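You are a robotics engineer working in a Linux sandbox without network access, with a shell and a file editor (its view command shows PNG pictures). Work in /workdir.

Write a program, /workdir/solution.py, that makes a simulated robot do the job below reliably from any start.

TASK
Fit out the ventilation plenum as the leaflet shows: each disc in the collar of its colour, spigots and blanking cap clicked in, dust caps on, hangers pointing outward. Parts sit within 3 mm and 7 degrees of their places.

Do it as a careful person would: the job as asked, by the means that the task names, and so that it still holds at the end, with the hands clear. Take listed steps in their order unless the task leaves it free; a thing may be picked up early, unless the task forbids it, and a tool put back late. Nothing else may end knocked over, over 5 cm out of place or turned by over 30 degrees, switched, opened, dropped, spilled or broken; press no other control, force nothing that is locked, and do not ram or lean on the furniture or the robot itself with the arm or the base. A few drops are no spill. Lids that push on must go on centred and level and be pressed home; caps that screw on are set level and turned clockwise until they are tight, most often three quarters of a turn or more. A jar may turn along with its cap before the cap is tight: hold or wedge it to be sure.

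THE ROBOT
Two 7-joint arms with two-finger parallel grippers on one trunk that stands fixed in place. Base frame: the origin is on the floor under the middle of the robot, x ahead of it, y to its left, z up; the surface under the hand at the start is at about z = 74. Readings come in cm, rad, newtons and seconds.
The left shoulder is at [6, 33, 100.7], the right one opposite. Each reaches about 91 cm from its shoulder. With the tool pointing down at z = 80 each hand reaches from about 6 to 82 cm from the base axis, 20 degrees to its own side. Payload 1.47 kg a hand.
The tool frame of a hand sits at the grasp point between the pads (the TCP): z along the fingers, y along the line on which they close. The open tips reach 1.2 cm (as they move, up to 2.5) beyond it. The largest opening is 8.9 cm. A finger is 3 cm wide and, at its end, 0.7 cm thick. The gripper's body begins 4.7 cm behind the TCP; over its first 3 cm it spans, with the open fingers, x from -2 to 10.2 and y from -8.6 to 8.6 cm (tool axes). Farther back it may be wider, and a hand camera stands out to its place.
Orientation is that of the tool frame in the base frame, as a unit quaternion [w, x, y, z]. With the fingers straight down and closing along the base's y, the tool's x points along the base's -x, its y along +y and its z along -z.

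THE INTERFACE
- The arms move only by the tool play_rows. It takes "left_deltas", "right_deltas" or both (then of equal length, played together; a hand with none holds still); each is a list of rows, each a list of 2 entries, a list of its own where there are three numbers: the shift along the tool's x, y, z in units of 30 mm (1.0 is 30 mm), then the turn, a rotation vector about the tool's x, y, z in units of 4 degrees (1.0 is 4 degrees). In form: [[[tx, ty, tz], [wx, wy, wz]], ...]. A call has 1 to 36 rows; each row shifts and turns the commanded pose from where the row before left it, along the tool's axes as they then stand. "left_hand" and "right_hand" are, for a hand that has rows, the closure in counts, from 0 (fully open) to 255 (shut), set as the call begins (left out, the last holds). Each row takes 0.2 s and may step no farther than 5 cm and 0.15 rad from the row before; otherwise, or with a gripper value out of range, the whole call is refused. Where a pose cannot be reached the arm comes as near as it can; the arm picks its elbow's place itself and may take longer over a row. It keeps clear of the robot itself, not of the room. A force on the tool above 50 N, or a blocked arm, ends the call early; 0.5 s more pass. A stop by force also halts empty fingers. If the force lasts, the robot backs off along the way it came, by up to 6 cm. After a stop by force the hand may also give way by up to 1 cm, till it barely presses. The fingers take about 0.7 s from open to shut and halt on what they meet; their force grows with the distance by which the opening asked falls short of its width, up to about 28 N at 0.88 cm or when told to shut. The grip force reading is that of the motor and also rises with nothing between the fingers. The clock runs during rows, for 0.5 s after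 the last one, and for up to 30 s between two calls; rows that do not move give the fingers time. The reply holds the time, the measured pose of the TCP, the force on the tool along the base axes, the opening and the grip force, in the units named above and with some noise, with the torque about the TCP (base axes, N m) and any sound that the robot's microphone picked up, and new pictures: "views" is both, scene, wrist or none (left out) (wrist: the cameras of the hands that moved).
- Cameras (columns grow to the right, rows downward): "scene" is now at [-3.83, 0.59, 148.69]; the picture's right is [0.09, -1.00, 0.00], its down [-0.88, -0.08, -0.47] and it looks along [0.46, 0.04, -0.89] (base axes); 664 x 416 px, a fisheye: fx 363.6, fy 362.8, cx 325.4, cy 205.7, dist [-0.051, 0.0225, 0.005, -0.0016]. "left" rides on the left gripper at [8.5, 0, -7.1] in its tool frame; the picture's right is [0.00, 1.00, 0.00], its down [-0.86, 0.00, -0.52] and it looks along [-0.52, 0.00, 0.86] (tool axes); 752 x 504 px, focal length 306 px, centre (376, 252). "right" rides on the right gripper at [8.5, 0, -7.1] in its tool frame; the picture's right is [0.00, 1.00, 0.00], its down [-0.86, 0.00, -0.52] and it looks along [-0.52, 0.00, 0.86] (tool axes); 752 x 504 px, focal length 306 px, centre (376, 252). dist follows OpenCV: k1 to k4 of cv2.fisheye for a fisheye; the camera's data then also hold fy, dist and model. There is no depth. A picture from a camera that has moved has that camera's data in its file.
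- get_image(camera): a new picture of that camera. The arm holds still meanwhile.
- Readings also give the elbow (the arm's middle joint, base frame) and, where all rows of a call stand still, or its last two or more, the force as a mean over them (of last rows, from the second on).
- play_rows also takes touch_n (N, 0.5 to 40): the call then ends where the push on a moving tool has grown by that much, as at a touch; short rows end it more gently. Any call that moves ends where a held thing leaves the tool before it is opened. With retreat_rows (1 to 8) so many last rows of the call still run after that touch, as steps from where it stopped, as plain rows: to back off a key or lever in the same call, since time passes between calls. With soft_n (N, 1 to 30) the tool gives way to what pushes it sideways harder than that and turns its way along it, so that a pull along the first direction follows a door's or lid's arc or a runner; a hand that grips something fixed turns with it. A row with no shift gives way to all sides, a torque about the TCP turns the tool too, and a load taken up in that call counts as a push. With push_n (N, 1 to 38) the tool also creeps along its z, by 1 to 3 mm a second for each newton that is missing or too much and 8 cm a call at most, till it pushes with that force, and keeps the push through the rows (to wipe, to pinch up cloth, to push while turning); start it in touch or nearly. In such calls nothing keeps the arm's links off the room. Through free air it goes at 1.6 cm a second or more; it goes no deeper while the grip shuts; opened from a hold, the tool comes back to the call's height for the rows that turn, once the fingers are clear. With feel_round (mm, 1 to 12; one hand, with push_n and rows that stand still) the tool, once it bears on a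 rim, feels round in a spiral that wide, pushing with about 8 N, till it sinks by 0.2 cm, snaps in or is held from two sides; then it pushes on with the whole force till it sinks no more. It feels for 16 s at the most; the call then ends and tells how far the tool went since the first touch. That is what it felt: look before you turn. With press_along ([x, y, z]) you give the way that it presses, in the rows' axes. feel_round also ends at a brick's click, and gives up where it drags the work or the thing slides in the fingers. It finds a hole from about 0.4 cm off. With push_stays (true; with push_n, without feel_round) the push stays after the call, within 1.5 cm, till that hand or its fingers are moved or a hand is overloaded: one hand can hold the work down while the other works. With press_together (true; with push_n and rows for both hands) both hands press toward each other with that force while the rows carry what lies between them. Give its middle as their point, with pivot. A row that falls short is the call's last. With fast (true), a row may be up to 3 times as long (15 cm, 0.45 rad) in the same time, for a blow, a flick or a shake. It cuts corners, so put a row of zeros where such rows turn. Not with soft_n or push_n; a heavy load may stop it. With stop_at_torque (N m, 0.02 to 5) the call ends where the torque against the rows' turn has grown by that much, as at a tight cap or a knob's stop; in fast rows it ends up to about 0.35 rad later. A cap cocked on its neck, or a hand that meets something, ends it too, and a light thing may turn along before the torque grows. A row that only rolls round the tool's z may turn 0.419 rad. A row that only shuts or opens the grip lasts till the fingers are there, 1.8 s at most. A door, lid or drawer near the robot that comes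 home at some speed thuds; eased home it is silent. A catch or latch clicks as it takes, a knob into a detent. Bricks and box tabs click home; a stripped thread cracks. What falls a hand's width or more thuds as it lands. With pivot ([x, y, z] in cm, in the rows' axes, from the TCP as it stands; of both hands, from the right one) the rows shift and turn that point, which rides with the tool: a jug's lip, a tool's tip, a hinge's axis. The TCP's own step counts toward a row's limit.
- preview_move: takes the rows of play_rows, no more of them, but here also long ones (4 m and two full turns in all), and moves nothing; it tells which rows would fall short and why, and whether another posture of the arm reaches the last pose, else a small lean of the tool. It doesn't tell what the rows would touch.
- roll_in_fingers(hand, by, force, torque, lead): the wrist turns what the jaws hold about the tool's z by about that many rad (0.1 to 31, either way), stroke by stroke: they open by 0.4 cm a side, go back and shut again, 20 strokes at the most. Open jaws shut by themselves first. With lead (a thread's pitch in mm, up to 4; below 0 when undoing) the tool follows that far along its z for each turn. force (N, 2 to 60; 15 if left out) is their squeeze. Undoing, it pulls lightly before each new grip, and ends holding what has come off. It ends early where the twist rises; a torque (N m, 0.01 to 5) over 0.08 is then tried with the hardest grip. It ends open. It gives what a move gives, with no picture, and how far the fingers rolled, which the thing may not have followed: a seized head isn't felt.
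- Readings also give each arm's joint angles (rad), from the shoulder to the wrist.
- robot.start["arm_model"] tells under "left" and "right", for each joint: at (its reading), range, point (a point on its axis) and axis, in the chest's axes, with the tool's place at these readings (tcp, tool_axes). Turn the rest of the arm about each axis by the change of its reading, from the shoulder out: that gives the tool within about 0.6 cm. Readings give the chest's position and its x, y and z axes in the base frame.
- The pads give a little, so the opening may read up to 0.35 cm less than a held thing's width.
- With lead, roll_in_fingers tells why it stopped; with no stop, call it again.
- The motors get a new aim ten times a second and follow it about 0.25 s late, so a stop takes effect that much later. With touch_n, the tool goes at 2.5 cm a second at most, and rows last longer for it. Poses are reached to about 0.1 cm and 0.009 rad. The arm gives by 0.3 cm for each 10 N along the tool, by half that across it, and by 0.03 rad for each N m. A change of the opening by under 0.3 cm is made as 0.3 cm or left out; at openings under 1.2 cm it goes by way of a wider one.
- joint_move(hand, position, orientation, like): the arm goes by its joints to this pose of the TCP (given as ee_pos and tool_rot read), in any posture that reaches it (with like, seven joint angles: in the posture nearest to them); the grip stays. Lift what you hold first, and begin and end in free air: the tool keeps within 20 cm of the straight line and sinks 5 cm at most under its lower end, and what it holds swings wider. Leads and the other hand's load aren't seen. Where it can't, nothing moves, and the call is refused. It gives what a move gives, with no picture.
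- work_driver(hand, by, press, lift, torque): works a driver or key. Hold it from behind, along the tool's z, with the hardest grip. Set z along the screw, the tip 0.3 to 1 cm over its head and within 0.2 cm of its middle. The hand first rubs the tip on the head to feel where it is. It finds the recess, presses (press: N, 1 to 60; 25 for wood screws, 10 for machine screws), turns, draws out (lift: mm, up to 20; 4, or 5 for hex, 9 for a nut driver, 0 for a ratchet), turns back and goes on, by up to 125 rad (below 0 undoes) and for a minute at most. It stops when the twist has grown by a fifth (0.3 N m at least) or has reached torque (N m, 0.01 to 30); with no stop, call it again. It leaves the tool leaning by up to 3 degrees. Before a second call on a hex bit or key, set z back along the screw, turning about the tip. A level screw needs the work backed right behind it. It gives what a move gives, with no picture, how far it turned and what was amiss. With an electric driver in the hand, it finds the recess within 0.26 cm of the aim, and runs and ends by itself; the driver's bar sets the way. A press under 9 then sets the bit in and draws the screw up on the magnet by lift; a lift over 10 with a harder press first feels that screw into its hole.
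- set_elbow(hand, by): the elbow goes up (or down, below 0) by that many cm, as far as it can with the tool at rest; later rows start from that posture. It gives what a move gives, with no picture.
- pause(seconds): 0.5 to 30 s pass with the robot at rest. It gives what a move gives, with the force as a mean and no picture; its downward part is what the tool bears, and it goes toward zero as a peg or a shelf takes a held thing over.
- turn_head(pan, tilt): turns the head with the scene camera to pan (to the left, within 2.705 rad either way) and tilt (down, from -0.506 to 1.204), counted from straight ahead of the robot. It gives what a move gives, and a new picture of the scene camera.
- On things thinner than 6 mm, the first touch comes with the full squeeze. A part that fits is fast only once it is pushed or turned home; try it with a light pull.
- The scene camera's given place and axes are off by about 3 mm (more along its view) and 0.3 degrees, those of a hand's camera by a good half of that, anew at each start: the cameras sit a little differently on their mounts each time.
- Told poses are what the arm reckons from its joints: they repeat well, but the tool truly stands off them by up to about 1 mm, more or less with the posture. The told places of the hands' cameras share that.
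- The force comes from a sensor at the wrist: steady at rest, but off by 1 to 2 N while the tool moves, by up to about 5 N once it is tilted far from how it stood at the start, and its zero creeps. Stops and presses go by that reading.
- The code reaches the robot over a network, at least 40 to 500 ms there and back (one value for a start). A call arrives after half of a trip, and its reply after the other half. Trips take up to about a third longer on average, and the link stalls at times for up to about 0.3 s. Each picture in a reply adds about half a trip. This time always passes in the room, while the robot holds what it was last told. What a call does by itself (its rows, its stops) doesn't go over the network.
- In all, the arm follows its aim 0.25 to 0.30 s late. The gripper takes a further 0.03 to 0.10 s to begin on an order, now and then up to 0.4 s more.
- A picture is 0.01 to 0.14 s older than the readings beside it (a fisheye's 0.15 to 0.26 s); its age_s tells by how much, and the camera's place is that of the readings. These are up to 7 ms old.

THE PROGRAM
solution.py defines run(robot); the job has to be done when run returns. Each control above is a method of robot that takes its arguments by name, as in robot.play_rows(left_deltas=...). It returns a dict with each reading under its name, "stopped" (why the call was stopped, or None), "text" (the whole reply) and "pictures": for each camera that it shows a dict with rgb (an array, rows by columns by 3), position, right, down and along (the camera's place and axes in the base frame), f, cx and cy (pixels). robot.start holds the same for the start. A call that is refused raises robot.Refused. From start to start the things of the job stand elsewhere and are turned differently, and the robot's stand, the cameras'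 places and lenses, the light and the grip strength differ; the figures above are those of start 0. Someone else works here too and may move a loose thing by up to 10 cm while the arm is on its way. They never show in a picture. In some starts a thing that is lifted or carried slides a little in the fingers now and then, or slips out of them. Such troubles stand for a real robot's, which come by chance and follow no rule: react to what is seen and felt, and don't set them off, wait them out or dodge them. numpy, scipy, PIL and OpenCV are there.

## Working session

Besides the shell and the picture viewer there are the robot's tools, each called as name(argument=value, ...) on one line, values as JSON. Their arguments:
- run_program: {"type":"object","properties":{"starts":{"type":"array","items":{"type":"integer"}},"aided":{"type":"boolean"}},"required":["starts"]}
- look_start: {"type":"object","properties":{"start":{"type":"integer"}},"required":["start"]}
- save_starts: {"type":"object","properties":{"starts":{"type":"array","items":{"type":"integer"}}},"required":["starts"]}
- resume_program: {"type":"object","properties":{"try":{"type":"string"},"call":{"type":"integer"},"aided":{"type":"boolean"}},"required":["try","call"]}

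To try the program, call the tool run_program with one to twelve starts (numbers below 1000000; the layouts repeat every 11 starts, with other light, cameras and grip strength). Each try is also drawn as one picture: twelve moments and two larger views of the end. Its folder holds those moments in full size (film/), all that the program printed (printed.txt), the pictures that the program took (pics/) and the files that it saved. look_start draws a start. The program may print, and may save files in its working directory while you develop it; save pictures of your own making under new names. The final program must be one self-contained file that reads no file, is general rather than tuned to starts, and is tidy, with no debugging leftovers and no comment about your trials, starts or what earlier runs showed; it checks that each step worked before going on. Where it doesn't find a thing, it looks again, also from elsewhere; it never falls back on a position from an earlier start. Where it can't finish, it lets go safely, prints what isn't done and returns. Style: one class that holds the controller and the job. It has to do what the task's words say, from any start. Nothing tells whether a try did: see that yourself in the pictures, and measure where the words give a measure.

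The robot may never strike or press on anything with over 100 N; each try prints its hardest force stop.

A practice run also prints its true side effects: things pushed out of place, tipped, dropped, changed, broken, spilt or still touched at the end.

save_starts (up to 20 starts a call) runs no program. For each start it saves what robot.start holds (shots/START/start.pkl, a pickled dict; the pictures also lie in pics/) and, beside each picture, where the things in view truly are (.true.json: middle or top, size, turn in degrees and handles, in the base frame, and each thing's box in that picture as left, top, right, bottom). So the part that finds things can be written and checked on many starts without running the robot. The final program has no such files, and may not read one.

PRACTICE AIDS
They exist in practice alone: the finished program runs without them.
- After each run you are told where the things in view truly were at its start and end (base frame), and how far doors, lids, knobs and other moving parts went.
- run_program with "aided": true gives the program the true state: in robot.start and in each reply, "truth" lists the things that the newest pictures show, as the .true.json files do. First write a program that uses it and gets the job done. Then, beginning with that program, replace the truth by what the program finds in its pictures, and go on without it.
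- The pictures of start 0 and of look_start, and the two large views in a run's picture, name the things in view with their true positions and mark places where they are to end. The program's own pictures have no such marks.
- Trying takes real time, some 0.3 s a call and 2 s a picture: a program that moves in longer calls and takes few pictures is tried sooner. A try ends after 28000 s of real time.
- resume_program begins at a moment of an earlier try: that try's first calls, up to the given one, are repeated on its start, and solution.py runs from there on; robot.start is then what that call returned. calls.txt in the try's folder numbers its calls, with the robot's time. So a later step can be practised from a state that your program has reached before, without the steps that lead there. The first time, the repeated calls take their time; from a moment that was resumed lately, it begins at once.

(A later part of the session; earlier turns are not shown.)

```bash
cd /workdir && cat src/20_vision.py
```

```text
# ---------------------------------------------------------------- pictures

# Hues as log(R / B) and log(G / sqrt(R B)), counted from the hue of the bench top.
HUES = {"bench": (0, 0), "grey": (-0.21, 0), "wood": (0.27, 0.05), "red": (0.75, -0.42), "orange": (0.95, 0.03),
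        "yellow": (0.9, 0.42), "green": (-0.28, 0.5), "blue": (-0.9, -0.1), "purple": (-0.47, -0.48)}
CHANNELS = np.array([[1 / 3, 1 / 3, 1 / 3], [1, 0, -1], [-0.5, 1, -0.5]], np.float32)
SUBLEVELS = 64


def log_levels(colours):
    """Log brightness and the two hues of each pixel."""
    return cv2.transform(np.log(colours / np.float32(SUBLEVELS) + 16), CHANNELS)


def develop(picture, hand, tool, opening, mount):
    """A view: smoothed colours, the strength and direction of edges, the pixels clear of the hand, and the camera."""
    colours = cv2.GaussianBlur(picture["rgb"].astype(np.int16) * SUBLEVELS, (0, 0), 0.7)
    levels = log_levels(colours)
    dx, dy = (cv2.Sobel(levels, cv2.CV_32F, *order, scale=1 / 8) for order in ((1, 0), (0, 1)))
    xx, yy, xy = (cv2.GaussianBlur(np.einsum("ijk,ijk->ij", a, b), (0, 0), 0.7)
                  for a, b in ((dx, dx), (dy, dy), (dx, dy)))
    grain = np.dstack([xx - yy, 2 * xy]) / (xx + yy + 0.03 ** 2)[..., None]
    told = pose(picture["position"], np.array([picture[axis] for axis in ("right", "down", "along")]).T)
    told = pose(told[:3, 3], turn_of(told))
    view = Record(colours=colours, grain=(grain * 127).astype(np.int8), hand=hand, tool=tool, told=told,
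                  camera=told @ mount, focal=picture["f"], centre=np.array([picture["cx"], picture["cy"]]) - 0.5)
    view.free = clear_of(view, [apply(tool, np.maximum(solid.corners, (-99, -99, -6)))
                                for solid in fingers(round(opening, 1), round(opening, 1)).solids], 4)
    return view


def clear_of(view, hulls, margin):
    """The pixels that lie clear, by a margin, of the picture's border and of the hulls of some sets of points."""
    covered = np.ones(view.colours.shape[:2], np.uint8)
    covered[1:-1, 1:-1] = 0
    for corners in hulls:
        cv2.fillConvexPoly(covered, cv2.convexHull(project(view, corners).clip(-9999, 9999).astype(np.int32)), 1)
    return cv2.dilate(covered, np.ones((2 * margin + 1,) * 2, np.uint8)) == 0


def hulls_of(things):
    return [apply(thing.pose, solid.corners) for thing in things for solid in thing.body.solids]


def project(view, points):
    local = apply(inverse(view.camera), points)
    return local[..., :2] / np.maximum(local[..., 2:], 0.1) * view.focal + view.centre


def lookup(image, pixels):
    """The nearest pixels of an image; those outside it come from its border."""
    columns = (pixels[..., 0] + 0.5).clip(0, image.shape[1] - 1).astype(np.intp)
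    rows = (pixels[..., 1] + 0.5).clip(0, image.shape[0] - 1).astype(np.intp)
    return image.reshape(-1, *image.shape[2:]).take(rows * image.shape[1] + columns, axis=0)


def bench_level(views):
    """Brightness and hue of the bench top: the commonest brownish colour in these views."""
    levels = np.concatenate([log_levels(view.colours[::4, ::4])[view.free[::4, ::4]] for view in views])
    level = np.array([0, 0.27, 0])
    for width in (0.15, 0.12, 0.08):
        level = np.median(levels[np.abs(levels[:, 1:] - level[1:]).max(1) < width], axis=0)
    return level


def sort_colours(view, bench):
    """Give each pixel the number of its nearest hue, and its brightness over that of the bench."""
    levels = log_levels(view.colours) - bench.astype(np.float32)
    nearest = np.full(levels.shape[:2], np.inf, np.float32)
    view.hues = np.zeros(levels.shape[:2], np.uint8)
    for number, (a, b) in enumerate(HUES.values()):
        distance = (levels[..., 1] - a) ** 2 + (levels[..., 2] - b) ** 2
        view.hues[distance < nearest] = number
        nearest = np.minimum(nearest, distance)
    view.brightness = (levels[..., 0] * 50).clip(-127, 127).astype(np.int8)


def showing(view, pixels, colour):
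    """Which pixels have a colour; black and white are the dark and the bright greys."""
    if colour in HUES:
        return lookup(view.hues, pixels) == list(HUES).index(colour)
    brightness = lookup(view.brightness, pixels) / 50
    if colour == "white":
        return (showing(view, pixels, "grey") | showing(view, pixels, "bench")) & (brightness > 0.4)
    return showing(view, pixels, "grey") & (brightness < -0.15)


def colour_share(views, points, colour, others=()):
    """For each point, the share of the views that show a colour there; none counts where it shows another thing."""
    agree, seen, hulls = np.zeros(len(points)), np.full(len(points), 1e-6), hulls_of(others)
    for view in views:
        pixels = project(view, points)
        free = lookup(view.free & clear_of(view, hulls, 1), pixels)
        agree += showing(view, pixels, colour) & free
        seen += free
    return agree / seen


def coloured(views, part, others):
    """The share of a part's body, as far as the views show its place, that has the part's colour."""
    body, agree = part.body, [False]
    points = apply(part.pose, body.middle + 0.8 * (body.edges[:, 0] - body.middle))
    for view in views:
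        shown = lookup(view.free, project(view, points))
        for other in others:
            shown &= ~hidden(other.body, other.pose, points, view.camera[:3, 3], 0)
        agree.extend(showing(view, project(view, points[shown]), part.colour))
    return np.mean(agree)


# ---------------------------------------------------------------- outlines

def outline(view, body, T, others=()):
    """The points of a shape's outline that a view shows, and the normals of the outline in the picture."""
    eye = view.camera[:3, 3]
    sight = apply(inverse(T), eye) - body.edges[:, 0]
    edges = body.edges[(body.edges[:, 2] * sight).sum(1) * (body.edges[:, 3] * sight).sum(1) < 0]
    points, tangents = apply(T, edges[:, 0]), edges[:, 1] @ T[:3, :3].T
    shown = lookup(view.free, project(view, points)) & ~hidden(body, T, points, eye, -0.02)
    middle = apply(T, body.middle)
    way = unit(eye - middle)
    for other in others:
        apart = middle_of(other) - middle
        if np.linalg.norm(apart - way * max(apart @ way, 0)) < body.radius + other.body.radius:
            shown &= ~hidden(other.body, other.pose, points, eye, 0.1)
    points, tangents = points[shown], tangents[shown]
    along = unit(project(view, points + 0.01 * tangents) - project(view, points))
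    return points, along[:, ::-1] * (1, -1)


def agreement(view, pixels, normals):
    """From -1 to 1: how clearly the picture has an edge with that normal at each pixel."""
    grain = lookup(view.grain, pixels)
    a, b = normals[..., 0], normals[..., 1]
    return grain[..., 0] * ((a * a - b * b) / 127) + grain[..., 1] * (2 * a * b / 127)


def match_shifts(views, body, T, shifts, others=()):
    """For each shift of a shape from a pose, how well its outline lies on edges in the views."""
    total, count = np.zeros(len(shifts)), 30
    for view in views:
        points, normals = outline(view, body, T, others)
        stride = 1 + len(points) * len(shifts) // 100000
        points, normals = points[::stride], normals[::stride]
        total += agreement(view, project(view, points + shifts[:, None]), normals).sum(1) * stride
        count += len(points) * stride
    return total / count


def best_match(views, body, T, frame, turns, shifts, others=(), caution=1):
    """The pose that suits the views best among some turns and shifts of T in a frame; caution favours small ones."""
    turned = [stepped(T, np.r_[0, 0, 0, np.radians(turn)], frame) for turn in turns]
    shifts = shifts @ frame[:3, :3].T
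    scores = np.array([match_shifts(views, body, candidate, shifts, others) for candidate in turned])
    scores -= caution * (0.002 * np.linalg.norm(turns, axis=1)[:, None] + 0.03 * np.linalg.norm(shifts, axis=1))
    turn, shift = np.unravel_index(scores.argmax(), scores.shape)
    return pose(shifts[shift]) @ turned[turn]


def edge_terms(view, body, T, others, reach):
    """Pair the outline's points with picture edges up to reach pixels away.

    Gives the points, how their pixels move across the outline as they move, the misses and the weights.
    """
    points, normals = outline(view, body, T, others)
    if not len(points):
        return Record(points=points, slopes=points, misses=np.zeros(0), weights=np.zeros(0), support=np.zeros(0))
    offsets = np.arange(-reach - 1, reach + 1.1, 0.5)
    probes = project(view, points)[:, None] + normals[:, None] * offsets[:, None]
    profile = cv2.remap(view.colours, probes.astype(np.float32), None, cv2.INTER_LINEAR,
                        borderMode=cv2.BORDER_REPLICATE) @ CHANNELS.T
    change = np.linalg.norm(profile[:, 2:] - profile[:, :-2], axis=2)
    before, here, after = change[:, :-2], change[:, 1:-1], change[:, 2:]
    clarity = agreement(view, probes[:, 2:-2], normals[:, None]).clip(min=0) * ((here >= before) & (here > after))
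    best = np.arange(len(points)), (clarity * np.sqrt(here) * np.exp(-(offsets[2:-2] / reach) ** 2)).argmax(1)
    between = (after - before)[best] / np.maximum((2 * here - before - after)[best], 1e-6) / 4
    misses = offsets[2:-2][best[1]] + between.clip(-0.25, 0.25)
    local = apply(inverse(view.camera), points)
    scale = view.focal / local[:, 2]
    slopes = np.column_stack([normals, -(normals * local[:, :2]).sum(1) / local[:, 2]]) * scale[:, None]
    return Record(points=points, slopes=slopes @ view.camera[:3, :3].T, misses=misses,
                  weights=clarity[best] / (1 + (misses / (0.4 * reach)) ** 2),
                  support=clarity[best] * (np.abs(misses) < 0.8 + 0.04 * scale))


def jacobian(terms, frame):
    """How the outline's pixels move as its points are stepped in a frame."""
    turning = np.cross(terms.points - frame[:3, 3], terms.slopes)
    return np.hstack([terms.slopes @ frame[:3, :3], turning @ frame[:3, :3]])


def stiffness(slack):
    """The weight of a prior that lets a pose shift by slack[:3] cm and turn by slack[3:] degrees."""
    return 1 / np.maximum(np.r_[slack[:3], np.radians(slack[3:])], 1e-5) ** 2


def fit(views, body, T, slack, others=(), frame=None, reaches=(4, 3, 2, 2, 1.5)):
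    """Move a shape from a pose onto the edges in the views; gives the pose and the share of its outline seen."""
    frame = pose(apply(T, body.middle)) if frame is None else frame
    step, prior = np.zeros(6), stiffness(slack)
    for reach in reaches:
        normal, pull, support = np.diag(prior), -prior * step, []
        for view in views:
            terms = edge_terms(view, body, stepped(T, step, frame), others, reach)
            J = jacobian(terms, frame @ pose(step[:3]))
            normal = normal + J.T * terms.weights @ J
            pull = pull + J.T * terms.weights @ terms.misses
            support.extend(terms.support)
        step = step + np.linalg.solve(normal, pull)
    return stepped(T, step, frame), sum(support) / (len(support) + 10)


def laid_flat(kind, body, T, level):
    """The nearest pose in which a thing lies on the bench in its usual way."""
    up = T[:3, :3] @ kind.rests[0][2, :3]
    turn = unit(np.cross(up, UP)) * math.acos(np.clip(up[2], -1, 1))
    T = stepped(T, np.r_[0, 0, 0, turn], pose(apply(T, body.middle)))
    return lifted(T, level - apply(T, body.corners)[:, 2].min())


def settle(views, kind, body, T, level, others):
    """Fit a thing as lying flat on the bench, unless it clearly fits better propped up; gives pose and support."""
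    free = fit(views, body, T, (0.5, 0.5, 0.3, 4, 4, 5), others)
    flat = laid_flat(kind, body, free[0], level)
    if np.abs(flat - free[0]).max() > 2:
        return free
    flat = best_match(views, body, flat, pose(apply(flat, body.middle)), grid([0], [0], span(4, 2)),
                      grid(span(0.6, 0.1), span(0.6, 0.1), [0]), others)
    flat = fit(views, body, flat, (0.5, 0.5, 0.03, 0, 0, 5), others)
    return flat if flat[1] > free[1] - 0.08 else free


def calibrate(views, T, mounts):
    """Fit the plenum's pose and the errors of both cameras' mounts together; gives the pose and the mounts."""
    hands = list(mounts)
    prior = np.concatenate([stiffness((5, 5, 0.03, 0, 0, 10))] + [stiffness((0.03, 0.03, 0.05, 0.04, 0.04, 0.04))] * 2)
    steps = np.concatenate([np.zeros(6)] + [np.r_[mounts[hand][:3, 3], turn_of(mounts[hand])] for hand in hands])
    steps[2] = T[2, 3] - BENCH_HEIGHT
    start = lifted(T, -steps[2])
    for reach in (7, 6, 5, 4, 3, 2, 2, 1.5):
        normal, pull = np.diag(prior), -prior * steps
        for view in views:
            terms = edge_terms(view, PLENUM, T, (), reach)
            J, column = np.zeros((len(terms.points), 18)), 6 + 6 * hands.index(view.hand)
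            J[:, :6], J[:, column:column + 6] = jacobian(terms, T), -jacobian(terms, view.camera)
            normal = normal + J.T * terms.weights @ J
            pull = pull + J.T * terms.weights @ terms.misses
        steps = steps + np.linalg.solve(normal, pull)
        T = start @ pose(steps[:3], steps[3:6])
        mounts = {hand: pose(step[:3], step[3:]) for hand, step in zip(hands, steps[6:].reshape(2, 6))}
        for view in views:
            view.camera = view.told @ mounts[view.hand]
    return T, mounts
```

```bash
cd /workdir && cat src/30_maps.py src/40_arm.py
```

```text
# ---------------------------------------------------------------- maps of the bench

CELL = 0.3
MAP_ORIGIN, MAP_SIZE = np.array([5.0, -90.0]), (600, 370)


def cells_of(points):
    """Map coordinates, as the column and row of a picture, of points in the base frame."""
    return (np.asarray(points)[..., :2] - MAP_ORIGIN) / CELL


def points_of(mask, height):
    return np.column_stack([np.column_stack([columns, rows]) * CELL + MAP_ORIGIN, np.full(len(rows), height)])


def paint(image, points, value):
    """Fill the convex hull of points on a map."""
    hull = cv2.convexHull(np.round(cells_of(points) * 16).astype(np.int32))
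    return cv2.fillConvexPoly(image, hull, float(value), shift=4)


def region(points):
    return paint(np.zeros(MAP_SIZE, np.uint8), points, 1) > 0


def brush(radius):
    return cv2.getStructuringElement(cv2.MORPH_ELLIPSE, (2 * round(radius / CELL) + 1,) * 2)


def grown(mask, radius):
    """A mask grown by a radius, or shrunk if that is negative."""
    return (cv2.dilate if radius > 0 else cv2.erode)(mask.astype(np.uint8), brush(abs(radius))) > 0


def around(point, radius):
    return region(circle(radius, 32) + point)


def patches(mask):
    """The connected parts of a mask, the largest first."""
    _, labels, stats, _ = cv2.connectedComponentsWithStats(mask.astype(np.uint8))
    return (labels == number + 1 for number in np.argsort(-stats[1:, cv2.CC_STAT_AREA]))


def colour_map(views, colour, area, height, others=()):
    shares = np.zeros(MAP_SIZE, np.float32)
    shares[area] = colour_share(views, points_of(area, height), colour, others)
    return shares


def height_map(things, ground, omit=None):
    """The ground raised to the tops of the things' solids, without the round solids that are centred on omit."""
    heights = np.zeros(MAP_SIZE, np.float32)
    for corners in sorted(hulls_of(things), key=lambda corners: corners[:, 2].max()):
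        if omit is None or len(corners) == 8 or np.linalg.norm(corners.mean(0)[:2] - omit[:2, 3]) > 0.5:
            paint(heights, corners, corners[:, 2].max())
    return np.maximum(heights, ground)


def widened(heights, margin):
    return cv2.dilate(heights, brush(margin))


def headroom(heights, tools, points):
    """For each pose, how far the lowest of the points that ride with it stands over a height map."""
    room = []
    for first in range(0, len(tools), 100):
        moved = apply(tools[first:first + 100], points)
        room.extend((moved[..., 2] - lookup(heights, cells_of(moved))).min(1))
    return np.array(room)


# ---------------------------------------------------------------- finding things

def find_plenum(views):
    """The plenum's pose from its pattern of coloured collars, or None."""
    area = region(grid((20, 95), (-55, 55)))
    shares = [colour_map(views, colour, area, BENCH_HEIGHT + COLLAR_TOP - 0.4) for colour in DISCS]
    ring = brush(3.1).astype(np.float32)
    ring[3:-3, 3:-3] -= brush(2.2)
    rings = np.max([cv2.filter2D(share, -1, ring / ring.sum()) for share in shares], axis=0)
    places = points_of(grown(rings > 0.25, 12) & area, BENCH_HEIGHT)
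    if not len(places):
        return None
    found = []
    for heading in range(-88, 90, 4):
        offsets = apply(spin("z", heading), [(*centre, 0) for centre in COLLARS])
        score = lookup(rings, cells_of(places[:, None] + offsets)).sum(1)
        found.append((score.max(), pose(places[score.argmax()]) @ spin("z", heading)))
    T = max(found, key=lambda item: item[0])[1]
    T, support = fit(views, PLENUM, T, (1, 1, 0.1, 0, 0, 3), reaches=(8, 6, 6, 5, 5, 4))
    return T if support > 0.2 else None


def collar_colours(views, plenum):
    """The colour of each collar."""
    colours = [*DISCS, "black"]
    rims = [apply(plenum, circle(2.85, 24, COLLAR_TOP) + (*centre, 0)) for centre in COLLARS]
    shares = [{colour: colour_share(views, rim, colour).mean() for colour in colours} for rim in rims]
    return max(itertools.permutations(colours), key=lambda order: sum(map(dict.get, shares, order)))


def find_bench(views, plenum):
    """The bench top: the rectangle, square to the plenum, as far as the bench's colour goes."""
    xs, ys = np.arange(-40, 45, 0.5), np.arange(-70, 70, 0.5)
    top = colour_share(views, apply(plenum, grid(xs, ys, [0])), "bench").reshape(len(xs), -1) > 0.55

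    def extent(places, filled):
        gaps = np.r_[places[0], places[(filled < 0.25) & (np.abs(places) > 19)], places[-1]]
        return gaps[gaps < 0].max(), gaps[gaps > 0].min()
    return region(apply(plenum, grid(extent(xs, top[:, np.abs(ys) < 55].mean(1)),
                                     extent(ys, top[np.abs(xs) < 18].mean(0)), [0])))


def find_leaflet(views, area, plenum):
    """The pose of the middle of the leaflet's foot, or None."""
    level = plenum.pose[2, 3]
    white = grown(grown(colour_map(views, "white", area, level, [plenum]) > 0.6, -0.6), 0.6)
    core = grown(grown(white, 4), -6)
    if not core.any():
        return None
    sheet = points_of(grown(next(patches(core)), 4.5) & white, level)

    def foot(heading):
        local = apply(spin("z", -heading), sheet)
        return local[local[:, 0] < np.percentile(local[:, 0], 0.5) + 2]
    heading = max(range(-25, 26), key=lambda heading: len(foot(heading)))
    T = spin("z", heading) @ pose(foot(heading).mean(0) - (1, 0, 0))
    shifts = grid(span(1.5, 0.3), span(10, 0.3), [0]) @ T[:3, :3].T
    T = pose(shifts[match_shifts(views, LEAFLET, T @ spin("y", LEAFLET_LEAN), shifts).argmax()]) @ T
    leaning, _ = fit(views, LEAFLET, T @ spin("y", LEAFLET_LEAN), (1, 1, 0.1, 0, 0, 3), (), T, (8, 6, 4, 3, 2))
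    return leaning @ spin("y", -LEAFLET_LEAN)


def clearest(views, point, others, count):
    """The nearest few views that show a point."""
    def shows(view):
        eye = view.camera[:3, 3]
        return lookup(view.free, project(view, point)) and not any(
            hidden(other.body, other.pose, point[None], eye, 0)[0] for other in others)
    return sorted(filter(shows, views), key=lambda view: np.linalg.norm(view.camera[:3, 3] - point))[:count]


def find_things(views, kind, colour, area, level, others):
    """Fitted poses and their support for the things of a kind and colour in an area, the best first."""
    tinted = colour_map(views, colour, area, level + kind.probe, others) > 0.4
    tinted = grown(tinted, 0.3) & grown(grown(tinted, -0.3), 0.6)
    body, found = kind.bodies[colour], []
    for patch in patches(grown(grown(tinted, 2), kind.spread - 2) & area):
        places = points_of(patch, level)
        middle = places[np.linalg.norm(places - places.mean(0), axis=1).argmin()]
        near = clearest(views, middle + UP * kind.probe, others, 4)
        if not near:
            continue
        scores = np.array([match_shifts(near, body, pose(middle) @ rest, places - middle) for rest in kind.rests])
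        while scores.max() > 0.18:
            rest, place = np.unravel_index(scores.argmax(), scores.shape)
            found.append(settle(near, kind, body, pose(places[place]) @ kind.rests[rest], level, others))
            scores[:, np.linalg.norm(places - places[place], axis=1) < 4] = 0
    tops = cv2.erode(height_map(others, np.float32(level + 0.3)), brush(0.6))
    return sorted((item for item in found if headroom(tops, item[0][None], body.edges[:, 0])[0] > -1),
                  key=lambda item: -item[1])


# ---------------------------------------------------------------- the arms

SIDES = {"left": 1, "right": -1}


def arm_model(start, hand):
    """An arm's joints and tool in the base frame, as they stand at the joint angles of the start."""
    model, chest = start["arm_model"][hand], pose(start["chest position"], np.transpose(start["chest axes"]))
    points, axes = apply(chest, model["point"]), unit(np.array(model["axis"]) @ chest[:3, :3].T)
    twists = np.zeros((7, 4, 4))
    twists[:, :3, :3], twists[:, :3, 3] = np.cross(np.eye(3), axes[:, None]), np.cross(points, axes)
    tool = chest @ pose(model["tcp"], turn_of(np.transpose(model["tool_axes"])))
    return Record(at=np.array(model["at"]), points=points, axes=axes, twists=twists, tool=tool,
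                  roll_sense=np.sign(axes[6] @ tool[:3, 2]))


def postures(arm, tools):
    """Joint angles with the elbow up for a stack of tool poses, and how far each pose is missed."""
    used = [0, 1, 3, 4, 5]
    angles = np.tile([0, 0.2, 0, 1.7, 0, 1.2, 0], (len(tools), 1))
    wrist = tools[:, :3, 3] - 20 * tools[:, :3, 2] - arm.points[0]
    angles[:, 0] = arm.axes[0, 2] * np.arctan2(wrist[:, 1], wrist[:, 0])
    for _ in range(10):
        links = [np.tile(np.eye(4), (len(tools), 1, 1))]
        for twist, change in zip(arm.twists, (angles - arm.at).T[..., None, None]):
            links.append(links[-1] @ (np.eye(4) + np.sin(change) * twist + (1 - np.cos(change)) * (twist @ twist)))
        reached = links[7] @ arm.tool
        axes = np.stack([links[joint][:, :3, :3] @ arm.axes[joint] for joint in used], 1)
        levers = reached[:, None, :3, 3] - np.hstack([apply(links[joint], arm.points[[joint]]) for joint in used])
        J = np.concatenate([np.cross(axes, levers), 20 * np.cross(axes, reached[:, None, :3, 2])], 2)
        miss = np.hstack([(tools - reached)[:, :3, 3], 20 * (tools - reached)[:, :3, 2]])
        steps = np.linalg.solve(J @ J.transpose(0, 2, 1) + np.eye(5), J @ miss[..., None])
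        angles[:, used] += steps[..., 0].clip(-0.5, 0.5)
        angles[:, 3] = angles[:, 3].clip(min=0.45)
    sine, cosine = ((tools[:, :3, 0] * reached[:, :3, axis]).sum(1) for axis in (1, 0))
    angles[:, 6] = arm.roll_sense * np.arctan2(sine, cosine)
    return angles, np.linalg.norm(miss, axis=1)


def strain(arm, tools):
    """How awkward each tool pose is for an arm; infinite where it is out of reach."""
    angles, miss = postures(arm, tools)
    _, shoulder, _, elbow, twist, wrist, roll = angles.T
    reached = ((miss < 0.1) & (shoulder > -1.1) & (elbow > 0.55) & (elbow < 2.95)
               & (np.abs(twist) < 1.3) & (wrist > 0.3) & (np.abs(roll) < 2.85))
    return np.where(reached, (roll / 2.6) ** 4 + (twist / 1.3) ** 4 + ((elbow - 1.8) / 1.2) ** 4, np.inf)


def within_reach(arm, tools):
    """The poses, each drawn toward the shoulder as far as the arm needs to reach it."""
    tools, far = tools.copy(), np.arange(len(tools))
    for _ in range(30):
        far = far[postures(arm, tools[far])[0][:, 3] < 0.52]
        if not len(far):
            break
        tools[far, :2, 3] += 0.4 * unit(arm.points[0, :2] - tools[far, :2, 3])
    return tools


def way_between(A, B, roll=0.0, count=90):
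    """Poses along the straight line from A to B, with the wrist rolling by so many rad on the way."""
    swing = turn_of(B @ pose(turn=-roll * UP) @ inverse(A))
    way = np.array([pose(turn=share * swing) @ A @ pose(turn=share * roll * UP) for share in np.linspace(0, 1, count)])
    way[:, :3, 3] = np.linspace(A[:3, 3], B[:3, 3], count)
    return way


def arched(way, levels):
    """A way raised, in one gentle arch, to at least these heights of the tool."""
    apart = np.linalg.norm(way[:, None, :2, 3] - way[:, :2, 3], axis=2)
    levels = (np.maximum(levels, way[:, 2, 3]) - 0.6 * apart).max(1)
    way = way.copy()
    way[:, 2, 3] = np.minimum(np.maximum.accumulate(levels), np.maximum.accumulate(levels[::-1])[::-1])
    return way


def eased(way, pace):
    """The poses of a way at which fast rows end, so that the tool starts and stops gently."""
    shifts = np.linalg.norm(np.diff(way[:, :3, 3], axis=0), axis=1)
    turns = np.linalg.norm(np.diff(way[:, :3, :3], axis=0), axis=(1, 2)) / math.sqrt(2)
    done = np.r_[0, np.cumsum(np.maximum(shifts / 6, turns / 0.24)) / pace]
    if done[-1] < 0.003:
        return []
    shares = np.linspace(0, 1, math.ceil(done[-1] + 0.8) + 1)[1:]
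    return list(way[np.searchsorted(done, (3 - 2 * shares) * shares ** 2 * done[-1] - 1e-9)])


def rows_along(way):
    steps = [inverse(A) @ B for A, B in zip(way, way[1:])]
    return [[(step[:3, 3] / 3).tolist(), (np.degrees(turn_of(step)) / 4).tolist()] for step in steps]
```

```bash
cd /workdir && sed -n 1,320p src/50_job.py
```

```text
# ---------------------------------------------------------------- the job

STILL = [[0, 0, 0], [0, 0, 0]]
CLEARANCE, SWING_CLEARANCE = 2.0, 3.5  # room under the hand at rest, and on long moves, in which the arm lags
TALLEST_PART = 5.5
MARGINS = ((0.3, np.inf), (0.6, 1.5), (1.2, 0.5))  # room beside the hand, and the cost of not having it
SIGHTED = 0.42  # the share of a thing's outline that has to show


def easiest(plans):
    return min(plans, key=lambda plan: plan.cost)


def new_part(name, colour, T):
    return Record(name=name, colour=colour, kind=KINDS[name], body=KINDS[name].bodies[colour], pose=T,
                  weighed=False)


class PlenumJob:
    """The controller and the job. A move that fails raises RuntimeError; the job then looks again and goes on."""

    def __init__(self, robot):
        self.robot, self.state, self.setbacks = robot, dict(robot.start), (RuntimeError, robot.Refused)
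        self.arms = {hand: arm_model(robot.start, hand) for hand in SIDES}
        self.mounts = {hand: np.eye(4) for hand in SIDES}
        self.hand, self.held = "left", None
        self.plenum, self.bench, self.bench_levels = None, None, {}
        self.fixtures, self.parts, self.seats = [], [], []
        self.doubt = None  # a place that needs a new look before the job goes on
        self.tried = []  # tool poses that have been tried; others are preferred next time
        self.viewpoints = itertools.cycle((0, 35, -35))

    # ------------------------------------------------------------ moving

    def call(self, control, **arguments):
        reply = getattr(self.robot, control)(**arguments)
        self.state.update(reply)
        return reply

    def reading(self, name, hand=None):
        return self.state[f"{hand or self.hand}_{name}"]

    def tool(self, hand=None):
        return from_quaternion(self.reading("ee_pos", hand), self.reading("tool_rot", hand))

    def holds(self, grip):
        return abs(self.reading("grip_width") - grip.width) < 0.4

    def play(self, rows, opening=None, **options):
        """Play rows with the working hand; gives why they were stopped, if they were."""
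        if opening is not None:
            options[self.hand + "_hand"] = int(np.clip(round((FULL_OPENING - opening) / 0.035), 0, 255))
        for first in range(0, len(rows), 36):
            reply = self.call("play_rows", **{self.hand + "_deltas": rows[first:first + 36]}, **options)
            if self.held and not self.holds(self.held.grip):
                self.held, self.doubt = None, apply(self.tool() @ self.held.in_hand, self.held.part.body.middle)
                raise RuntimeError("the part left the fingers")
            if self.held and re.search(r"^heard.*(snap|click)", reply["text"], re.MULTILINE):
                self.held.clicked = True
            if reply["stopped"]:
                return reply["stopped"]
        return None

    def follow(self, ways, opening=None):
        """Go along some ways through free air, more slowly with a part in the hand."""
        arm, pace = self.arms[self.hand], 0.6 if self.held else 1.0
        stops = [T for way in ways for T in eased(way, pace)]
        rows = rows_along([self.tool(), *within_reach(arm, np.array(stops))]) if stops else [STILL]
        stopped = self.play(rows, opening, fast=True)
        if stopped:
            raise RuntimeError(stopped)

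    def rise(self, height):
        self.follow([way_between(self.tool(), lifted(self.tool(), height))])

    def safe_levels(self, tools, opening, clearance):
        """The heights at which these poses keep the hand, and what it holds, clear of everything."""
        narrow, wide = sorted((self.reading("grip_width"), opening or self.reading("grip_width")))
        points = hand_points(math.floor(narrow), math.ceil(wide))
        if self.held:
            points = np.vstack([points, apply(self.held.in_hand, self.held.part.body.corners)])
        floor = np.float32(BENCH_HEIGHT + (TALLEST_PART if self.fixtures else LEAFLET_TOP))
        heights = widened(height_map(self.things(), floor), clearance)
        return tools[:, 2, 3] + clearance - headroom(heights, tools, points)

    def raised(self, tools, opening=None):
        """These poses, each raised as far as it needs to be clear of everything."""
        tools = np.array(tools)
        tools[:, 2, 3] = np.maximum(tools[:, 2, 3], self.safe_levels(tools, opening, CLEARANCE))
        return tools

    def travel(self, goal, opening=None):
        """Go straight up, across over all that stands between, and straight down to the goal."""
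        start, arm = self.tool(), self.arms[self.hand]
        roll = postures(arm, goal[None])[0][0, 6] - self.reading("joint angles")[6]
        way = way_between(start, goal, roll * arm.roll_sense)
        clearance = SWING_CLEARANCE if gap(start, goal) > 5 or turn_between(start, goal) > 20 else CLEARANCE
        way = arched(way, self.safe_levels(way, opening, clearance))
        way = arched(way, self.safe_levels(within_reach(arm, way), opening, clearance))
        if opening and way[0, 2, 3] > start[2, 3] + 1:
            self.rise(way[0, 2, 3] - start[2, 3])
        self.follow([way_between(self.tool(), way[0]), way, way_between(way[-1], goal)], opening)

    def lower(self, goal, force):
        """Go slowly down to the goal, ending at a touch; gives how far above it the tool ended."""
        start = self.tool()
        if gap(start, goal) > 2 or turn_between(start, goal) > 10:
            raise RuntimeError("the arm falls short")
        way = way_between(start, goal, count=2 + int(np.linalg.norm((goal - start)[:3, 3]) / 0.45))
        self.play(rows_along(way), touch_n=force)
        return self.tool()[2, 3] - goal[2, 3]

    def push(self, force, rows=(STILL,) * 6, **options):
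        """Push straight down."""
        self.play(list(rows), push_n=force, press_along=(-self.tool()[2, :3]).tolist(), **options)

    def set_opening(self, opening):
        self.play([STILL], opening)

    def park(self):
        """Take the working hand up and aside, with its elbow up again."""
        goal = pose((31, 38 * SIDES[self.hand], 111)) @ spin("z", 180) @ DOWN
        self.travel(goal)
        if abs(self.reading("joint angles")[2]) > 0.3:
            self.call("joint_move", hand=self.hand, position=goal[:3, 3].tolist(), orientation=quaternion_of(goal),
                      like=postures(self.arms[self.hand], goal[None])[0][0].tolist())

    def use(self, hand):
        """Make a hand the working one."""
        if hand != self.hand or abs(self.reading("joint angles")[2]) > 0.7:
            self.park()
        self.hand = hand

    # ------------------------------------------------------------ looking

    def things(self):
        return self.fixtures + self.parts + [seat.part for seat in self.seats if seat.part]

    def besides(self, part):
        return [thing for thing in self.things() if thing is not part]

    def view_from(self, picture, hand):
        view = develop(picture, hand, self.tool(hand), self.reading("grip_width", hand), self.mounts[hand])
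        if hand in self.bench_levels:
            sort_colours(view, self.bench_levels[hand])
        return view

    def look(self):
        return self.view_from(self.call("get_image", camera=self.hand)["pictures"][self.hand], self.hand)

    def look_at(self, point, turn=0, distance=44):
        """Views of a point, one or none, from above and facing the shoulder, or turned so far from that."""
        arm = self.arms[self.hand]
        inward = arm.points[0] - point
        heading = pose(point) @ spin("z", math.degrees(math.atan2(inward[1], inward[0])) + turn)
        back = DOWN @ pose(-CAMERA) @ spin("y", -CAMERA_SLANT) @ pose(-distance * UP) @ spin("y", CAMERA_SLANT)
        tools = self.raised([heading @ spin("y", CAMERA_SLANT - slant) @ back
                             for slant in (16, 28, 5, 40, -5, -15, -25)], FULL_OPENING)
        reachable = tools[np.isfinite(self.reach_costs(self.hand, tools))]
        if not len(reachable):
            return []
        self.travel(reachable[0], FULL_OPENING)
        return [self.look()]

    def views_around(self, point):
        """Views of a point from three sides, other ones each time."""
        turn = next(self.viewpoints)
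        return [view for aside in (-70, 0, 70) for view in self.look_at(point, turn + aside, 36)]

    def find_workplace(self):
        """Find the plenum, set the cameras right by it, and map the bench with all that is on it."""
        views = [self.view_from(self.robot.start["pictures"][hand], hand) for hand in SIDES]
        self.hand = "right"
        self.park()
        for turn in (0, 60, -60):
            for hand, side in SIDES.items():
                self.use(hand)
                views += [view for x in (70, 50, 28) for view in self.look_at((x, 12 * side, BENCH_HEIGHT), turn)]
                self.bench_levels[hand] = bench_level([view for view in views if view.hand == hand])
            for view in views:
                sort_colours(view, self.bench_levels[view.hand])
            T = find_plenum(views)
            if T is not None:
                break
        else:
            raise RuntimeError("the plenum is not in sight")
        for hand in reversed(SIDES):
            self.use(hand)
            views += self.look_at(apply(T, (0, 0, LID)), 80 * SIDES[hand], 34)
            views += [view for x in (12, -16) for view in self.look_at(apply(T, (x, 42 * SIDES[hand], 0)))]
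        T, self.mounts = calibrate(views, T, self.mounts)
        self.plenum, self.bench = Record(body=PLENUM, pose=T), find_bench(views, T)
        leaflet = find_leaflet(views, self.bench, self.plenum)
        self.fixtures = [self.plenum] + ([] if leaflet is None else [Record(body=LEAFLET_ROOM, pose=leaflet)])
        self.fixtures += [Record(body=RACK, pose=rack) for rack, support in find_things(
            views, RACK_KIND, "wood", grown(self.bench, -3), T[2, 3], self.fixtures)[:1] if support > 0.25]
        self.list_seats(collar_colours(views, T))
        self.take_stock(views, self.bench)
        if len(self.parts) < len(self.seats):
            self.search_bench()

    def list_seats(self, colours):
        def add(name, colour, place, heading):
            T = self.plenum.pose @ pose((*place, KINDS[name].seat)) @ spin("z", heading)
            self.seats.append(Record(name=name, colour=colour, pose=T, part=None))
        for side in SIDES.values():
            add("hanger", "grey", (0, 13.85 * side), 90 * side)
        for place, colour in zip(COLLARS, colours):
            stack = {"disc": colour, "spigot": "grey", "dust cap": "red"}
            for name, shade in ({"blanking cap": "black"} if colour == "black" else stack).items():
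                add(name, shade, place, 90)

    def missing(self, name, colour):
        """How many parts of a sort are still needed beyond those that are known."""
        def count(items):
            return sum((item.name, item.colour) == (name, colour) for item in items)
        return count(seat for seat in self.seats if not seat.part) - count(self.parts)

    def take_stock(self, views, area):
        """Find anew the loose parts in an area; the grey ones last, as they are the hardest to tell."""
        self.parts = [part for part in self.parts if not lookup(area, cells_of(middle_of(part)))]
        area = grown(area, 4) & grown(self.bench, -1)
        for name in ("disc", "dust cap", "spigot", "blanking cap", "hanger"):
            kind = KINDS[name]
            for colour, body in kind.bodies.items():
                if not self.missing(name, colour):
                    continue
                for T, support in find_things(views, kind, colour, area, self.plenum.pose[2, 3], self.things()):
                    apart = all(np.linalg.norm(middle_of(part) - apply(T, body.middle)) > 3 for part in self.parts)
                    if apart and self.missing(name, colour) and support > (SIGHTED if colour == "grey" else 0.3):
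                        self.parts.append(new_part(name, colour, T))

    def look_around(self, seats):
        """Take stock around the place in doubt; a part that has fallen into one of these seats counts as loose."""
        point, self.doubt = np.r_[self.doubt[:2], BENCH_HEIGHT], None
        if point[1] * SIDES[self.hand] < -15:
            self.use("left" if point[1] > 0 else "right")
        views = self.views_around(point)
        if len(views) < 2:
            return
        self.take_stock(views, around(point, 16))
        for seat in seats:
            part = new_part(seat.name, seat.colour, seat.pose)
            if self.missing(part.name, part.colour) and gap(seat.pose, pose(point)) < 16:
                part.pose = best_match(views, part.body, seat.pose, seat.pose, grid([0], [0], span(90, 10)),
                                       grid([0], [0], np.arange(0, part.kind.entry + 0.5, 0.2)), self.things())
                part.pose, support = fit(views, part.body, part.pose, (0.3, 0.3, 0.3, 3, 3, 3), self.things())
                if support > SIGHTED and coloured(views, part, self.things()) > 0.5:
                    self.parts.append(part)

    def search_bench(self):
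        """Look over the whole bench and take stock."""
        views, turn = [], 2 * next(self.viewpoints)
        for hand in sorted(SIDES, key=lambda hand: hand != self.hand):
            self.use(hand)
            for x, y in ((-18, 14), (14, 14), (14, 42), (-18, 42)):
                views += self.look_at(apply(self.plenum.pose, (x, y * SIDES[hand], 0)), turn * SIDES[hand], 40)
        self.take_stock(views, self.bench)

    # ------------------------------------------------------------ planning

    def reach_costs(self, hand, tools):
        across = -SIDES[hand] * tools[:, 1, 3]
        return strain(self.arms[hand], tools) + np.where(across < 30, (across - 10).clip(min=0) / 12, np.inf)

    def site(self, T, part=None, seat=None, things=None):
        """A pose for a part, with height maps of what stands around it; walls may stand beyond the bench."""
        ground = np.where(grown(self.bench, 4), self.plenum.pose[2, 3], 200).astype(np.float32)
        ground[:, :self.bench.any(0).argmax()] = BENCH_HEIGHT
        heights = height_map(things or self.besides(part), ground, T)
        return Record(pose=T, part=part, seat=seat, maps=[widened(heights, margin) for margin, _ in MARGINS], costs={})

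    def efforts(self, site, hand, grip):
        """The cost of each of a grip's tool poses at a site; infinite where the hand has no room or no reach."""
        tools = (site.pose @ grip.tools).reshape(-1, 4, 4)
        if id(grip) not in site.costs:
            costs, points = np.where(tools[:, 2, 2] < -0.2, 0, np.inf), hand_points(grip.width, grip.opening)
            for heights, (_, cost) in zip(site.maps, MARGINS):
                left = np.isfinite(costs)
                costs[left] += np.where(headroom(heights, tools[left], points) < 0.12, cost, 0)
            for tool in self.tried:
                costs += 3 * (np.linalg.norm(tools - tool, axis=(1, 2)) < 1.5)
            site.costs[id(grip)] = costs
        if (hand, id(grip)) not in site.costs:
            costs = site.costs[id(grip)].copy()
            for height in (0, 8):
                left = np.isfinite(costs)
                if left.any():
                    costs[left] += self.reach_costs(hand, lifted(tools[left], height)) / 2
            site.costs[hand, id(grip)] = costs.reshape(grip.tools.shape[:2])
        return site.costs[hand, id(grip)]

    def route(self, source, target, grips, hands=SIDES):
        """The easiest hand and grasp for taking a part from one site to another."""
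        best = Record(cost=np.inf)
        for hand, grip in itertools.product(hands, grips):
            turning = np.linalg.norm((source.pose @ grip.tools - self.tool(hand))[..., :3, :3], axis=(2, 3))
            taking = self.efforts(source, hand, grip) + 0.3 * turning
            if np.isinf(taking).all():
                continue
            leaving = self.efforts(target, hand, grip)
            costs = taking.min(1) + leaving.min(1) + grip.costs + 0.4 * (hand != self.hand)
            choice = costs.argmin()
            if costs[choice] < best.cost:
                taken, left = (grip.tools[choice, each[choice].argmin()] for each in (taking, leaving))
                best = Record(cost=costs[choice], hand=hand, grip=grip, grasp=taken, source=source, target=target,
                              goal=target.pose @ left @ inverse(taken))
        return best

    def free_spots(self):
        """Places with room for a part, the handiest for both hands first."""
        taken = (height_map(self.things(), np.float32(0)) > 0) | ~self.bench
        room = cv2.distanceTransform((~taken).astype(np.uint8), cv2.DIST_L2, 3) * CELL
        spots = grid(np.arange(28, 70), np.arange(-45, 46), [self.plenum.pose[2, 3]])
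        spots = spots[lookup(room, cells_of(spots)) > 5.5]
        merit = 3 * lookup(room, cells_of(spots)).clip(max=9) - np.hypot(spots[:, 0] - 44, spots[:, 1] / 1.5)
        spots = spots[np.argsort(-merit)]
        while len(spots):
```

```bash
cd /workdir && sed -n 320,620p src/50_job.py
```

```text
        while len(spots):
            yield spots[0]
            spots = spots[np.linalg.norm(spots - spots[0], axis=1) > 6]

    def detour(self, source, targets):
        """The easiest way to set a part down on the bench so that a hand can take it on to one of the targets."""
        kind, best = source.part.kind, Record(cost=np.inf)
        maps = self.site(np.eye(4), source.part).maps
        for tried, spot in enumerate(self.free_spots()):
            if tried >= (3 if best.cost < np.inf else 10):
                break
            for rest in kind.lays:
                stop = Record(pose=pose(spot) @ rest, seat=None, maps=maps, costs={})
                onward = min(self.route(stop, target, kind.grips[:1]).cost for target in targets)
                if onward < best.cost:
                    plan = self.route(source, stop, kind.grips)
                    plan.cost += onward
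                    best = easiest([best, plan])
        return best

    def way_out(self, source):
        """The easiest drag that takes a hanger to where the fingers have room for it."""
        part, best = source.part, Record(cost=np.inf)
        flat = laid_flat(part.kind, part.body, part.pose, self.plenum.pose[2, 3])
        pivot = pose(apply(flat, HANGER_BEND))
        drags = grid(span(14, 2), span(14, 2), span(60, 20))
        drags = drags[np.linalg.norm(drags[:, :2], axis=1) > 2.5]
        lengths = 7 + np.linalg.norm(drags / (5, 5, 40), axis=1)
        least = min((self.efforts(source, hand, STRADDLE)[:, 0] + STRADDLE.costs).min() for hand in SIDES)
        for length, (x, y, turn) in zip(np.sort(lengths), drags[lengths.argsort()]):
            if least + length + 0.5 >= best.cost:
                break
            way = way_between(pivot, pivot @ pose((x, y, 0)) @ spin("z", turn), count=13) @ inverse(pivot) @ flat
            outlines = apply(way, part.body.edges[:, 0])
            overlaps = (lookup(source.maps[0], cells_of(outlines)) > outlines[..., 2] + 0.1).sum(1)
            if overlaps[-1] or overlaps.max() > overlaps[0] + 2:
                continue
            stops = [Record(pose=T, maps=source.maps, costs={}) for T in way[3::3]]
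            for hand in SIDES:
                costs = self.efforts(source, hand, STRADDLE)[:, 0]
                for stop in stops:
                    if np.isfinite(costs).any():
                        costs = np.maximum(costs, self.efforts(stop, hand, STRADDLE)[:, 0])
                costs = costs + STRADDLE.costs + length
                if costs.min() < best.cost:
                    costs += 2 * min(self.efforts(stops[-1], taker, part.kind.grips[1]).min() for taker in SIDES)
                if costs.min() < best.cost:
                    best = Record(cost=costs.min(), hand=hand, grip=STRADDLE, grasp=STRADDLE.tools[costs.argmin(), 0],
                                  source=source, moves=way @ inverse(flat))
        return best

    def open_seats(self, part):
        return [seat for seat in self.seats if not seat.part and (seat.name, seat.colour) == (part.name, part.colour)]

    def way_round(self, source):
        """The easiest move on the bench that brings a part nearer to being fitted."""
        targets = [self.site(seat.pose, seat=seat) for seat in self.open_seats(source.part)]
        plan = self.detour(source, targets)
        return easiest([plan, self.way_out(source)]) if plan.cost > 8 and source.part.name == "hanger" else plan

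    def hemmed_in(self, part):
        """Whether the fingers will be short of room for a part when the plenum is built up as far as its step."""
        before = list(KINDS)[:list(KINDS).index(part.name)]
        things = self.fixtures + [other for other in self.parts if other is not part and other.name not in before]
        things += [new_part(seat.name, seat.colour, seat.pose) for seat in self.seats
                   if seat.name in before + [part.name]]
        source = self.site(part.pose, part, things=things)
        return all(self.efforts(source, hand, grip).min() > 2 for grip in part.kind.grips for hand in SIDES)

    def freeing(self, part):
        """A move on the bench that helps to get at a part: its own if there is one, else that of a neighbour."""
        def distance(other):
            return np.linalg.norm(middle_of(other) - middle_of(part))
        plans = (self.way_round(self.site(other.pose, other))
                 for other in sorted(self.parts, key=distance) if distance(other) < 13)
        return next((plan for plan in plans if plan.cost < np.inf), Record(cost=np.inf))

    def plan(self, seats):
        """The next move: first any part is freed that would be hard to get at later, then the easiest goes on."""
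        for part in self.parts:
            plan = self.freeing(part) if not part.weighed and self.hemmed_in(part) else Record(cost=np.inf)
            if plan.cost < np.inf:
                return plan
            part.weighed = True
        targets = [self.site(seat.pose, seat=seat) for seat in seats]
        sources = [self.site(part.pose, part) for part in self.parts if part.name == seats[0].name]
        plans = [[self.route(source, target, source.part.kind.grips[:source.part.colour == target.seat.colour])
                  for target in targets] for source in sources]
        pairing = min(itertools.permutations(range(len(targets)), len(sources)),
                      key=lambda order: sum(min(row[i].cost, 20) for row, i in zip(plans, order)))
        best = easiest(row[i] for row, i in zip(plans, pairing))
        for source in sources:
            if best.cost > 6:
                best = easiest([best, self.way_round(source) if best.cost < np.inf else self.freeing(source.part)])
        if best.cost == np.inf:
            self.doubt = middle_of(sources[0].part)
            raise RuntimeError("there is no way to take the part")
        return best

    # ------------------------------------------------------------ handling parts

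    def locate(self, part):
        """Measure a loose part from close by."""
        views, others = [self.look()], self.besides(part)
        T = best_match(views, part.body, part.pose, pose(middle_of(part)), grid([0], [0], span(30, 5)),
                       grid(span(0.6, 0.1), span(0.6, 0.1), [0]), others)
        part.pose, support = settle(views, part.kind, part.body, T, self.plenum.pose[2, 3], others)
        if support < SIGHTED:
            raise RuntimeError("the part is not where it was")

    def approach(self, plan):
        """Bring the plan's hand over its part, and measure that."""
        part = plan.source.part
        self.use(plan.hand)
        self.doubt = middle_of(part)
        stand_off = lifted(part.pose @ plan.grasp @ pose(-4 * UP), 6)
        self.travel(self.raised([stand_off], plan.grip.opening)[0], plan.grip.opening)
        self.locate(part)

    def reach_down(self, tool, beyond, force, tolerance):
        """Lower the fingers to a pose, or to a touch up to so far beyond it."""
        self.travel(lifted(tool, 5))
        if self.lower(lifted(tool, -beyond), force) - beyond > tolerance:
            raise RuntimeError("something is in the fingers' way")

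    def drag(self, plan):
        """Press the fingertips on a hanger and slide it over the bench."""
        self.approach(plan)
        self.reach_down(plan.source.part.pose @ plan.grasp, 1, 3, 1)
        self.push(5, [STILL] * 2 + rows_along(plan.moves @ self.tool()))
        self.doubt = apply(plan.moves[-1], self.doubt)
        self.rise(8)

    def pick(self, plan):
        """Take the plan's part; gives the pose in which it is to be left."""
        part = plan.source.part
        self.approach(plan)
        plan = self.route(self.site(part.pose, part), plan.target, [plan.grip], [plan.hand])
        if plan.cost == np.inf:
            raise RuntimeError("there is no room for the fingers")
        self.reach_down(part.pose @ plan.grasp, 0, 6, 0.35)
        self.set_opening(0)
        if not self.holds(plan.grip):
            self.set_opening(plan.grip.opening)
            raise RuntimeError("the fingers missed the part")
        in_hand = pose((inverse(self.tool()) @ part.pose)[:3, 3] * (1, 0, 1), inverse(plan.grasp)[:3, :3])
        self.parts = [other for other in self.parts if other is not part]
        self.held, self.doubt = Record(part=part, grip=plan.grip, in_hand=in_hand, clicked=False), None
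        return plan.goal

    def measure_held(self, view, caution):
        """See how the part sits in the fingers; it may have slid. One view tells little of its distance."""
        body, sight = self.held.part.body, view.tool @ pose(1.5 * UP) @ spin("y", -CAMERA_SLANT - 3)
        T = best_match([view], body, view.tool @ self.held.in_hand, sight, grid([0], span(12, 3), [0]),
                       grid(span(1.2, 0.1), [0], span(0.9, 0.3)), caution=caution)
        T, support = fit([view], body, T, (0.2, 0.01, 1 / caution ** 2, 0.1, 0.3, 0.3), frame=sight)
        if support > 0.33:
            self.held.in_hand = inverse(view.tool) @ T

    def let_go(self, T):
        """Open the fingers and rise; gives the part, which is left at this pose."""
        held, self.held = self.held, None
        held.part.pose, self.doubt = T, apply(T, held.part.body.middle)
        self.set_opening(held.grip.opening)
        self.rise(10)
        return held.part

    def set_down(self, goal):
        """Put the held part on the bench; the place that it came from is known to be free."""
        tool = goal @ inverse(self.held.in_hand)
        self.travel(lifted(tool, 4))
        if self.lower(lifted(tool, -1), 4) > 2 and goal is not self.held.part.pose:
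            self.doubt = goal[:3, 3]
            raise RuntimeError("something lies where the part was to go")
        doubt = self.doubt
        self.parts.append(self.let_go(goal))
        self.doubt = doubt

    def line_up(self, goal, caution):
        """Hold the part over its seat and measure both; gives the tool's pose for the part to be home."""
        held = self.held
        self.travel(self.raised([lifted(goal, held.part.kind.entry + 4) @ inverse(held.in_hand)])[0])
        view = self.look()
        self.measure_held(view, caution)
        others = self.besides(self.plenum) + [Record(body=held.part.body, pose=view.tool @ held.in_hand)]
        plenum, _ = fit([view], PLENUM, self.plenum.pose, (0.05, 0.05, 0.005, 0, 0, 0.1), others, goal,
                        (3, 3, 2, 2, 1.5))
        return plenum @ inverse(self.plenum.pose) @ goal @ inverse(held.in_hand)

    def enter(self, home):
        """Lower the part into the mouth of its seat, feeling for it if need be; gives whether it went in."""
        entry = self.held.part.kind.entry

        def height():
            return self.tool()[2, 3] - home[2, 3]
        self.travel(lifted(home, entry + 2.2))
        for force in (4, 8):
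            if self.lower(lifted(home, -0.3), force) < 0.7:
                break
        if height() > entry - 0.5:
            self.push(10, feel_round=5)
            self.lower(lifted(self.tool(), -0.3 - height()), 6)
        return height() < entry - 0.5

    def press_home(self):
        """Push the held part home; one that should click and doesn't is pushed harder, then tried with a light pull."""
        held = self.held
        self.push(held.part.kind.push)
        if held.part.kind.clicks and not held.clicked:
            self.lower(lifted(self.tool(), -1.5), 36)
        if held.part.kind.clicks and not held.clicked:
            pull = way_between(self.tool(), lifted(self.tool(), 0.6), count=13)
            return bool(self.play(rows_along(pull), touch_n=4))
        return True

    def insert(self, seat, goal):
        """Fit the held part in its seat, and check that it is there."""
        origin = self.held.part.pose
        inside = np.linalg.norm((origin - goal)[:3, 3]) < 0.6 and tilt_of(origin) < 4
        if not (inside and self.press_home()) and not any(
                self.enter(self.line_up(goal, caution)) and self.press_home() for caution in (10, 3, 10)):
            raise RuntimeError("the part does not go home")
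        part = self.let_go(goal)
        if not self.sits(part, [self.look()]) and not self.sits(part, self.views_around(middle_of(part))):
            raise RuntimeError("the part is not in its seat")
        seat.part, self.doubt = part, None

    def sits(self, part, views):
        """Whether the views show a part at its place."""
        T, support = fit(views, part.body, part.pose, (0.1, 0.1, 0.1, 0.5, 0.5, 3), self.things())
        moved = np.linalg.norm((T - part.pose)[:3, 3])
        return support > 0.35 and moved < 0.4 and coloured(views, part, self.things()) > 0.5

    # ------------------------------------------------------------ the steps

    def carry_out(self, plan):
        try:
            if plan.grip is STRADDLE:
                self.drag(plan)
            elif plan.target.seat:
                self.insert(plan.target.seat, self.pick(plan))
            else:
                self.set_down(self.pick(plan))
        finally:
            self.tried.append(plan.source.pose @ plan.grasp)

    def do_step(self, name):
        """Fill all seats of a kind."""
        searches = 0
        for _ in range(30):
            seats = [seat for seat in self.seats if seat.name == name and not seat.part]
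            if not seats:
                return
            try:
                if self.held:
                    self.set_down(self.held.part.pose)
                elif self.doubt is not None:
                    self.look_around(seats)
                elif any(part.name == name for part in self.parts):
                    self.carry_out(self.plan(seats))
                elif searches < 4:
                    searches += 1
                    self.search_bench()
                else:
                    raise LookupError(f"a {name} is nowhere to be seen")
            except self.setbacks as setback:
                print(f"{name}: {setback}")
        raise LookupError(f"no way was found to fit a {name}")

    def withdraw(self):
        """Put back what the hand still holds, and take the hand clear."""
        try:
            if self.held:
                self.set_down(self.held.part.pose)
            self.park()
        except self.setbacks as setback:
            print(f"withdrawing: {setback}")

    def run(self):
        try:
            self.find_workplace()
            for name in KINDS:
                self.do_step(name)
            print("The plenum is fitted out.")
        except (LookupError, *self.setbacks) as reason:
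            left = [f"{seat.colour} {seat.name}" for seat in self.seats if not seat.part]
            print(f"Not finished, as {reason}. Not fitted: {', '.join(left) or 'all parts'}.")
        self.withdraw()


def run(robot):
    PlenumJob(robot).run()
```

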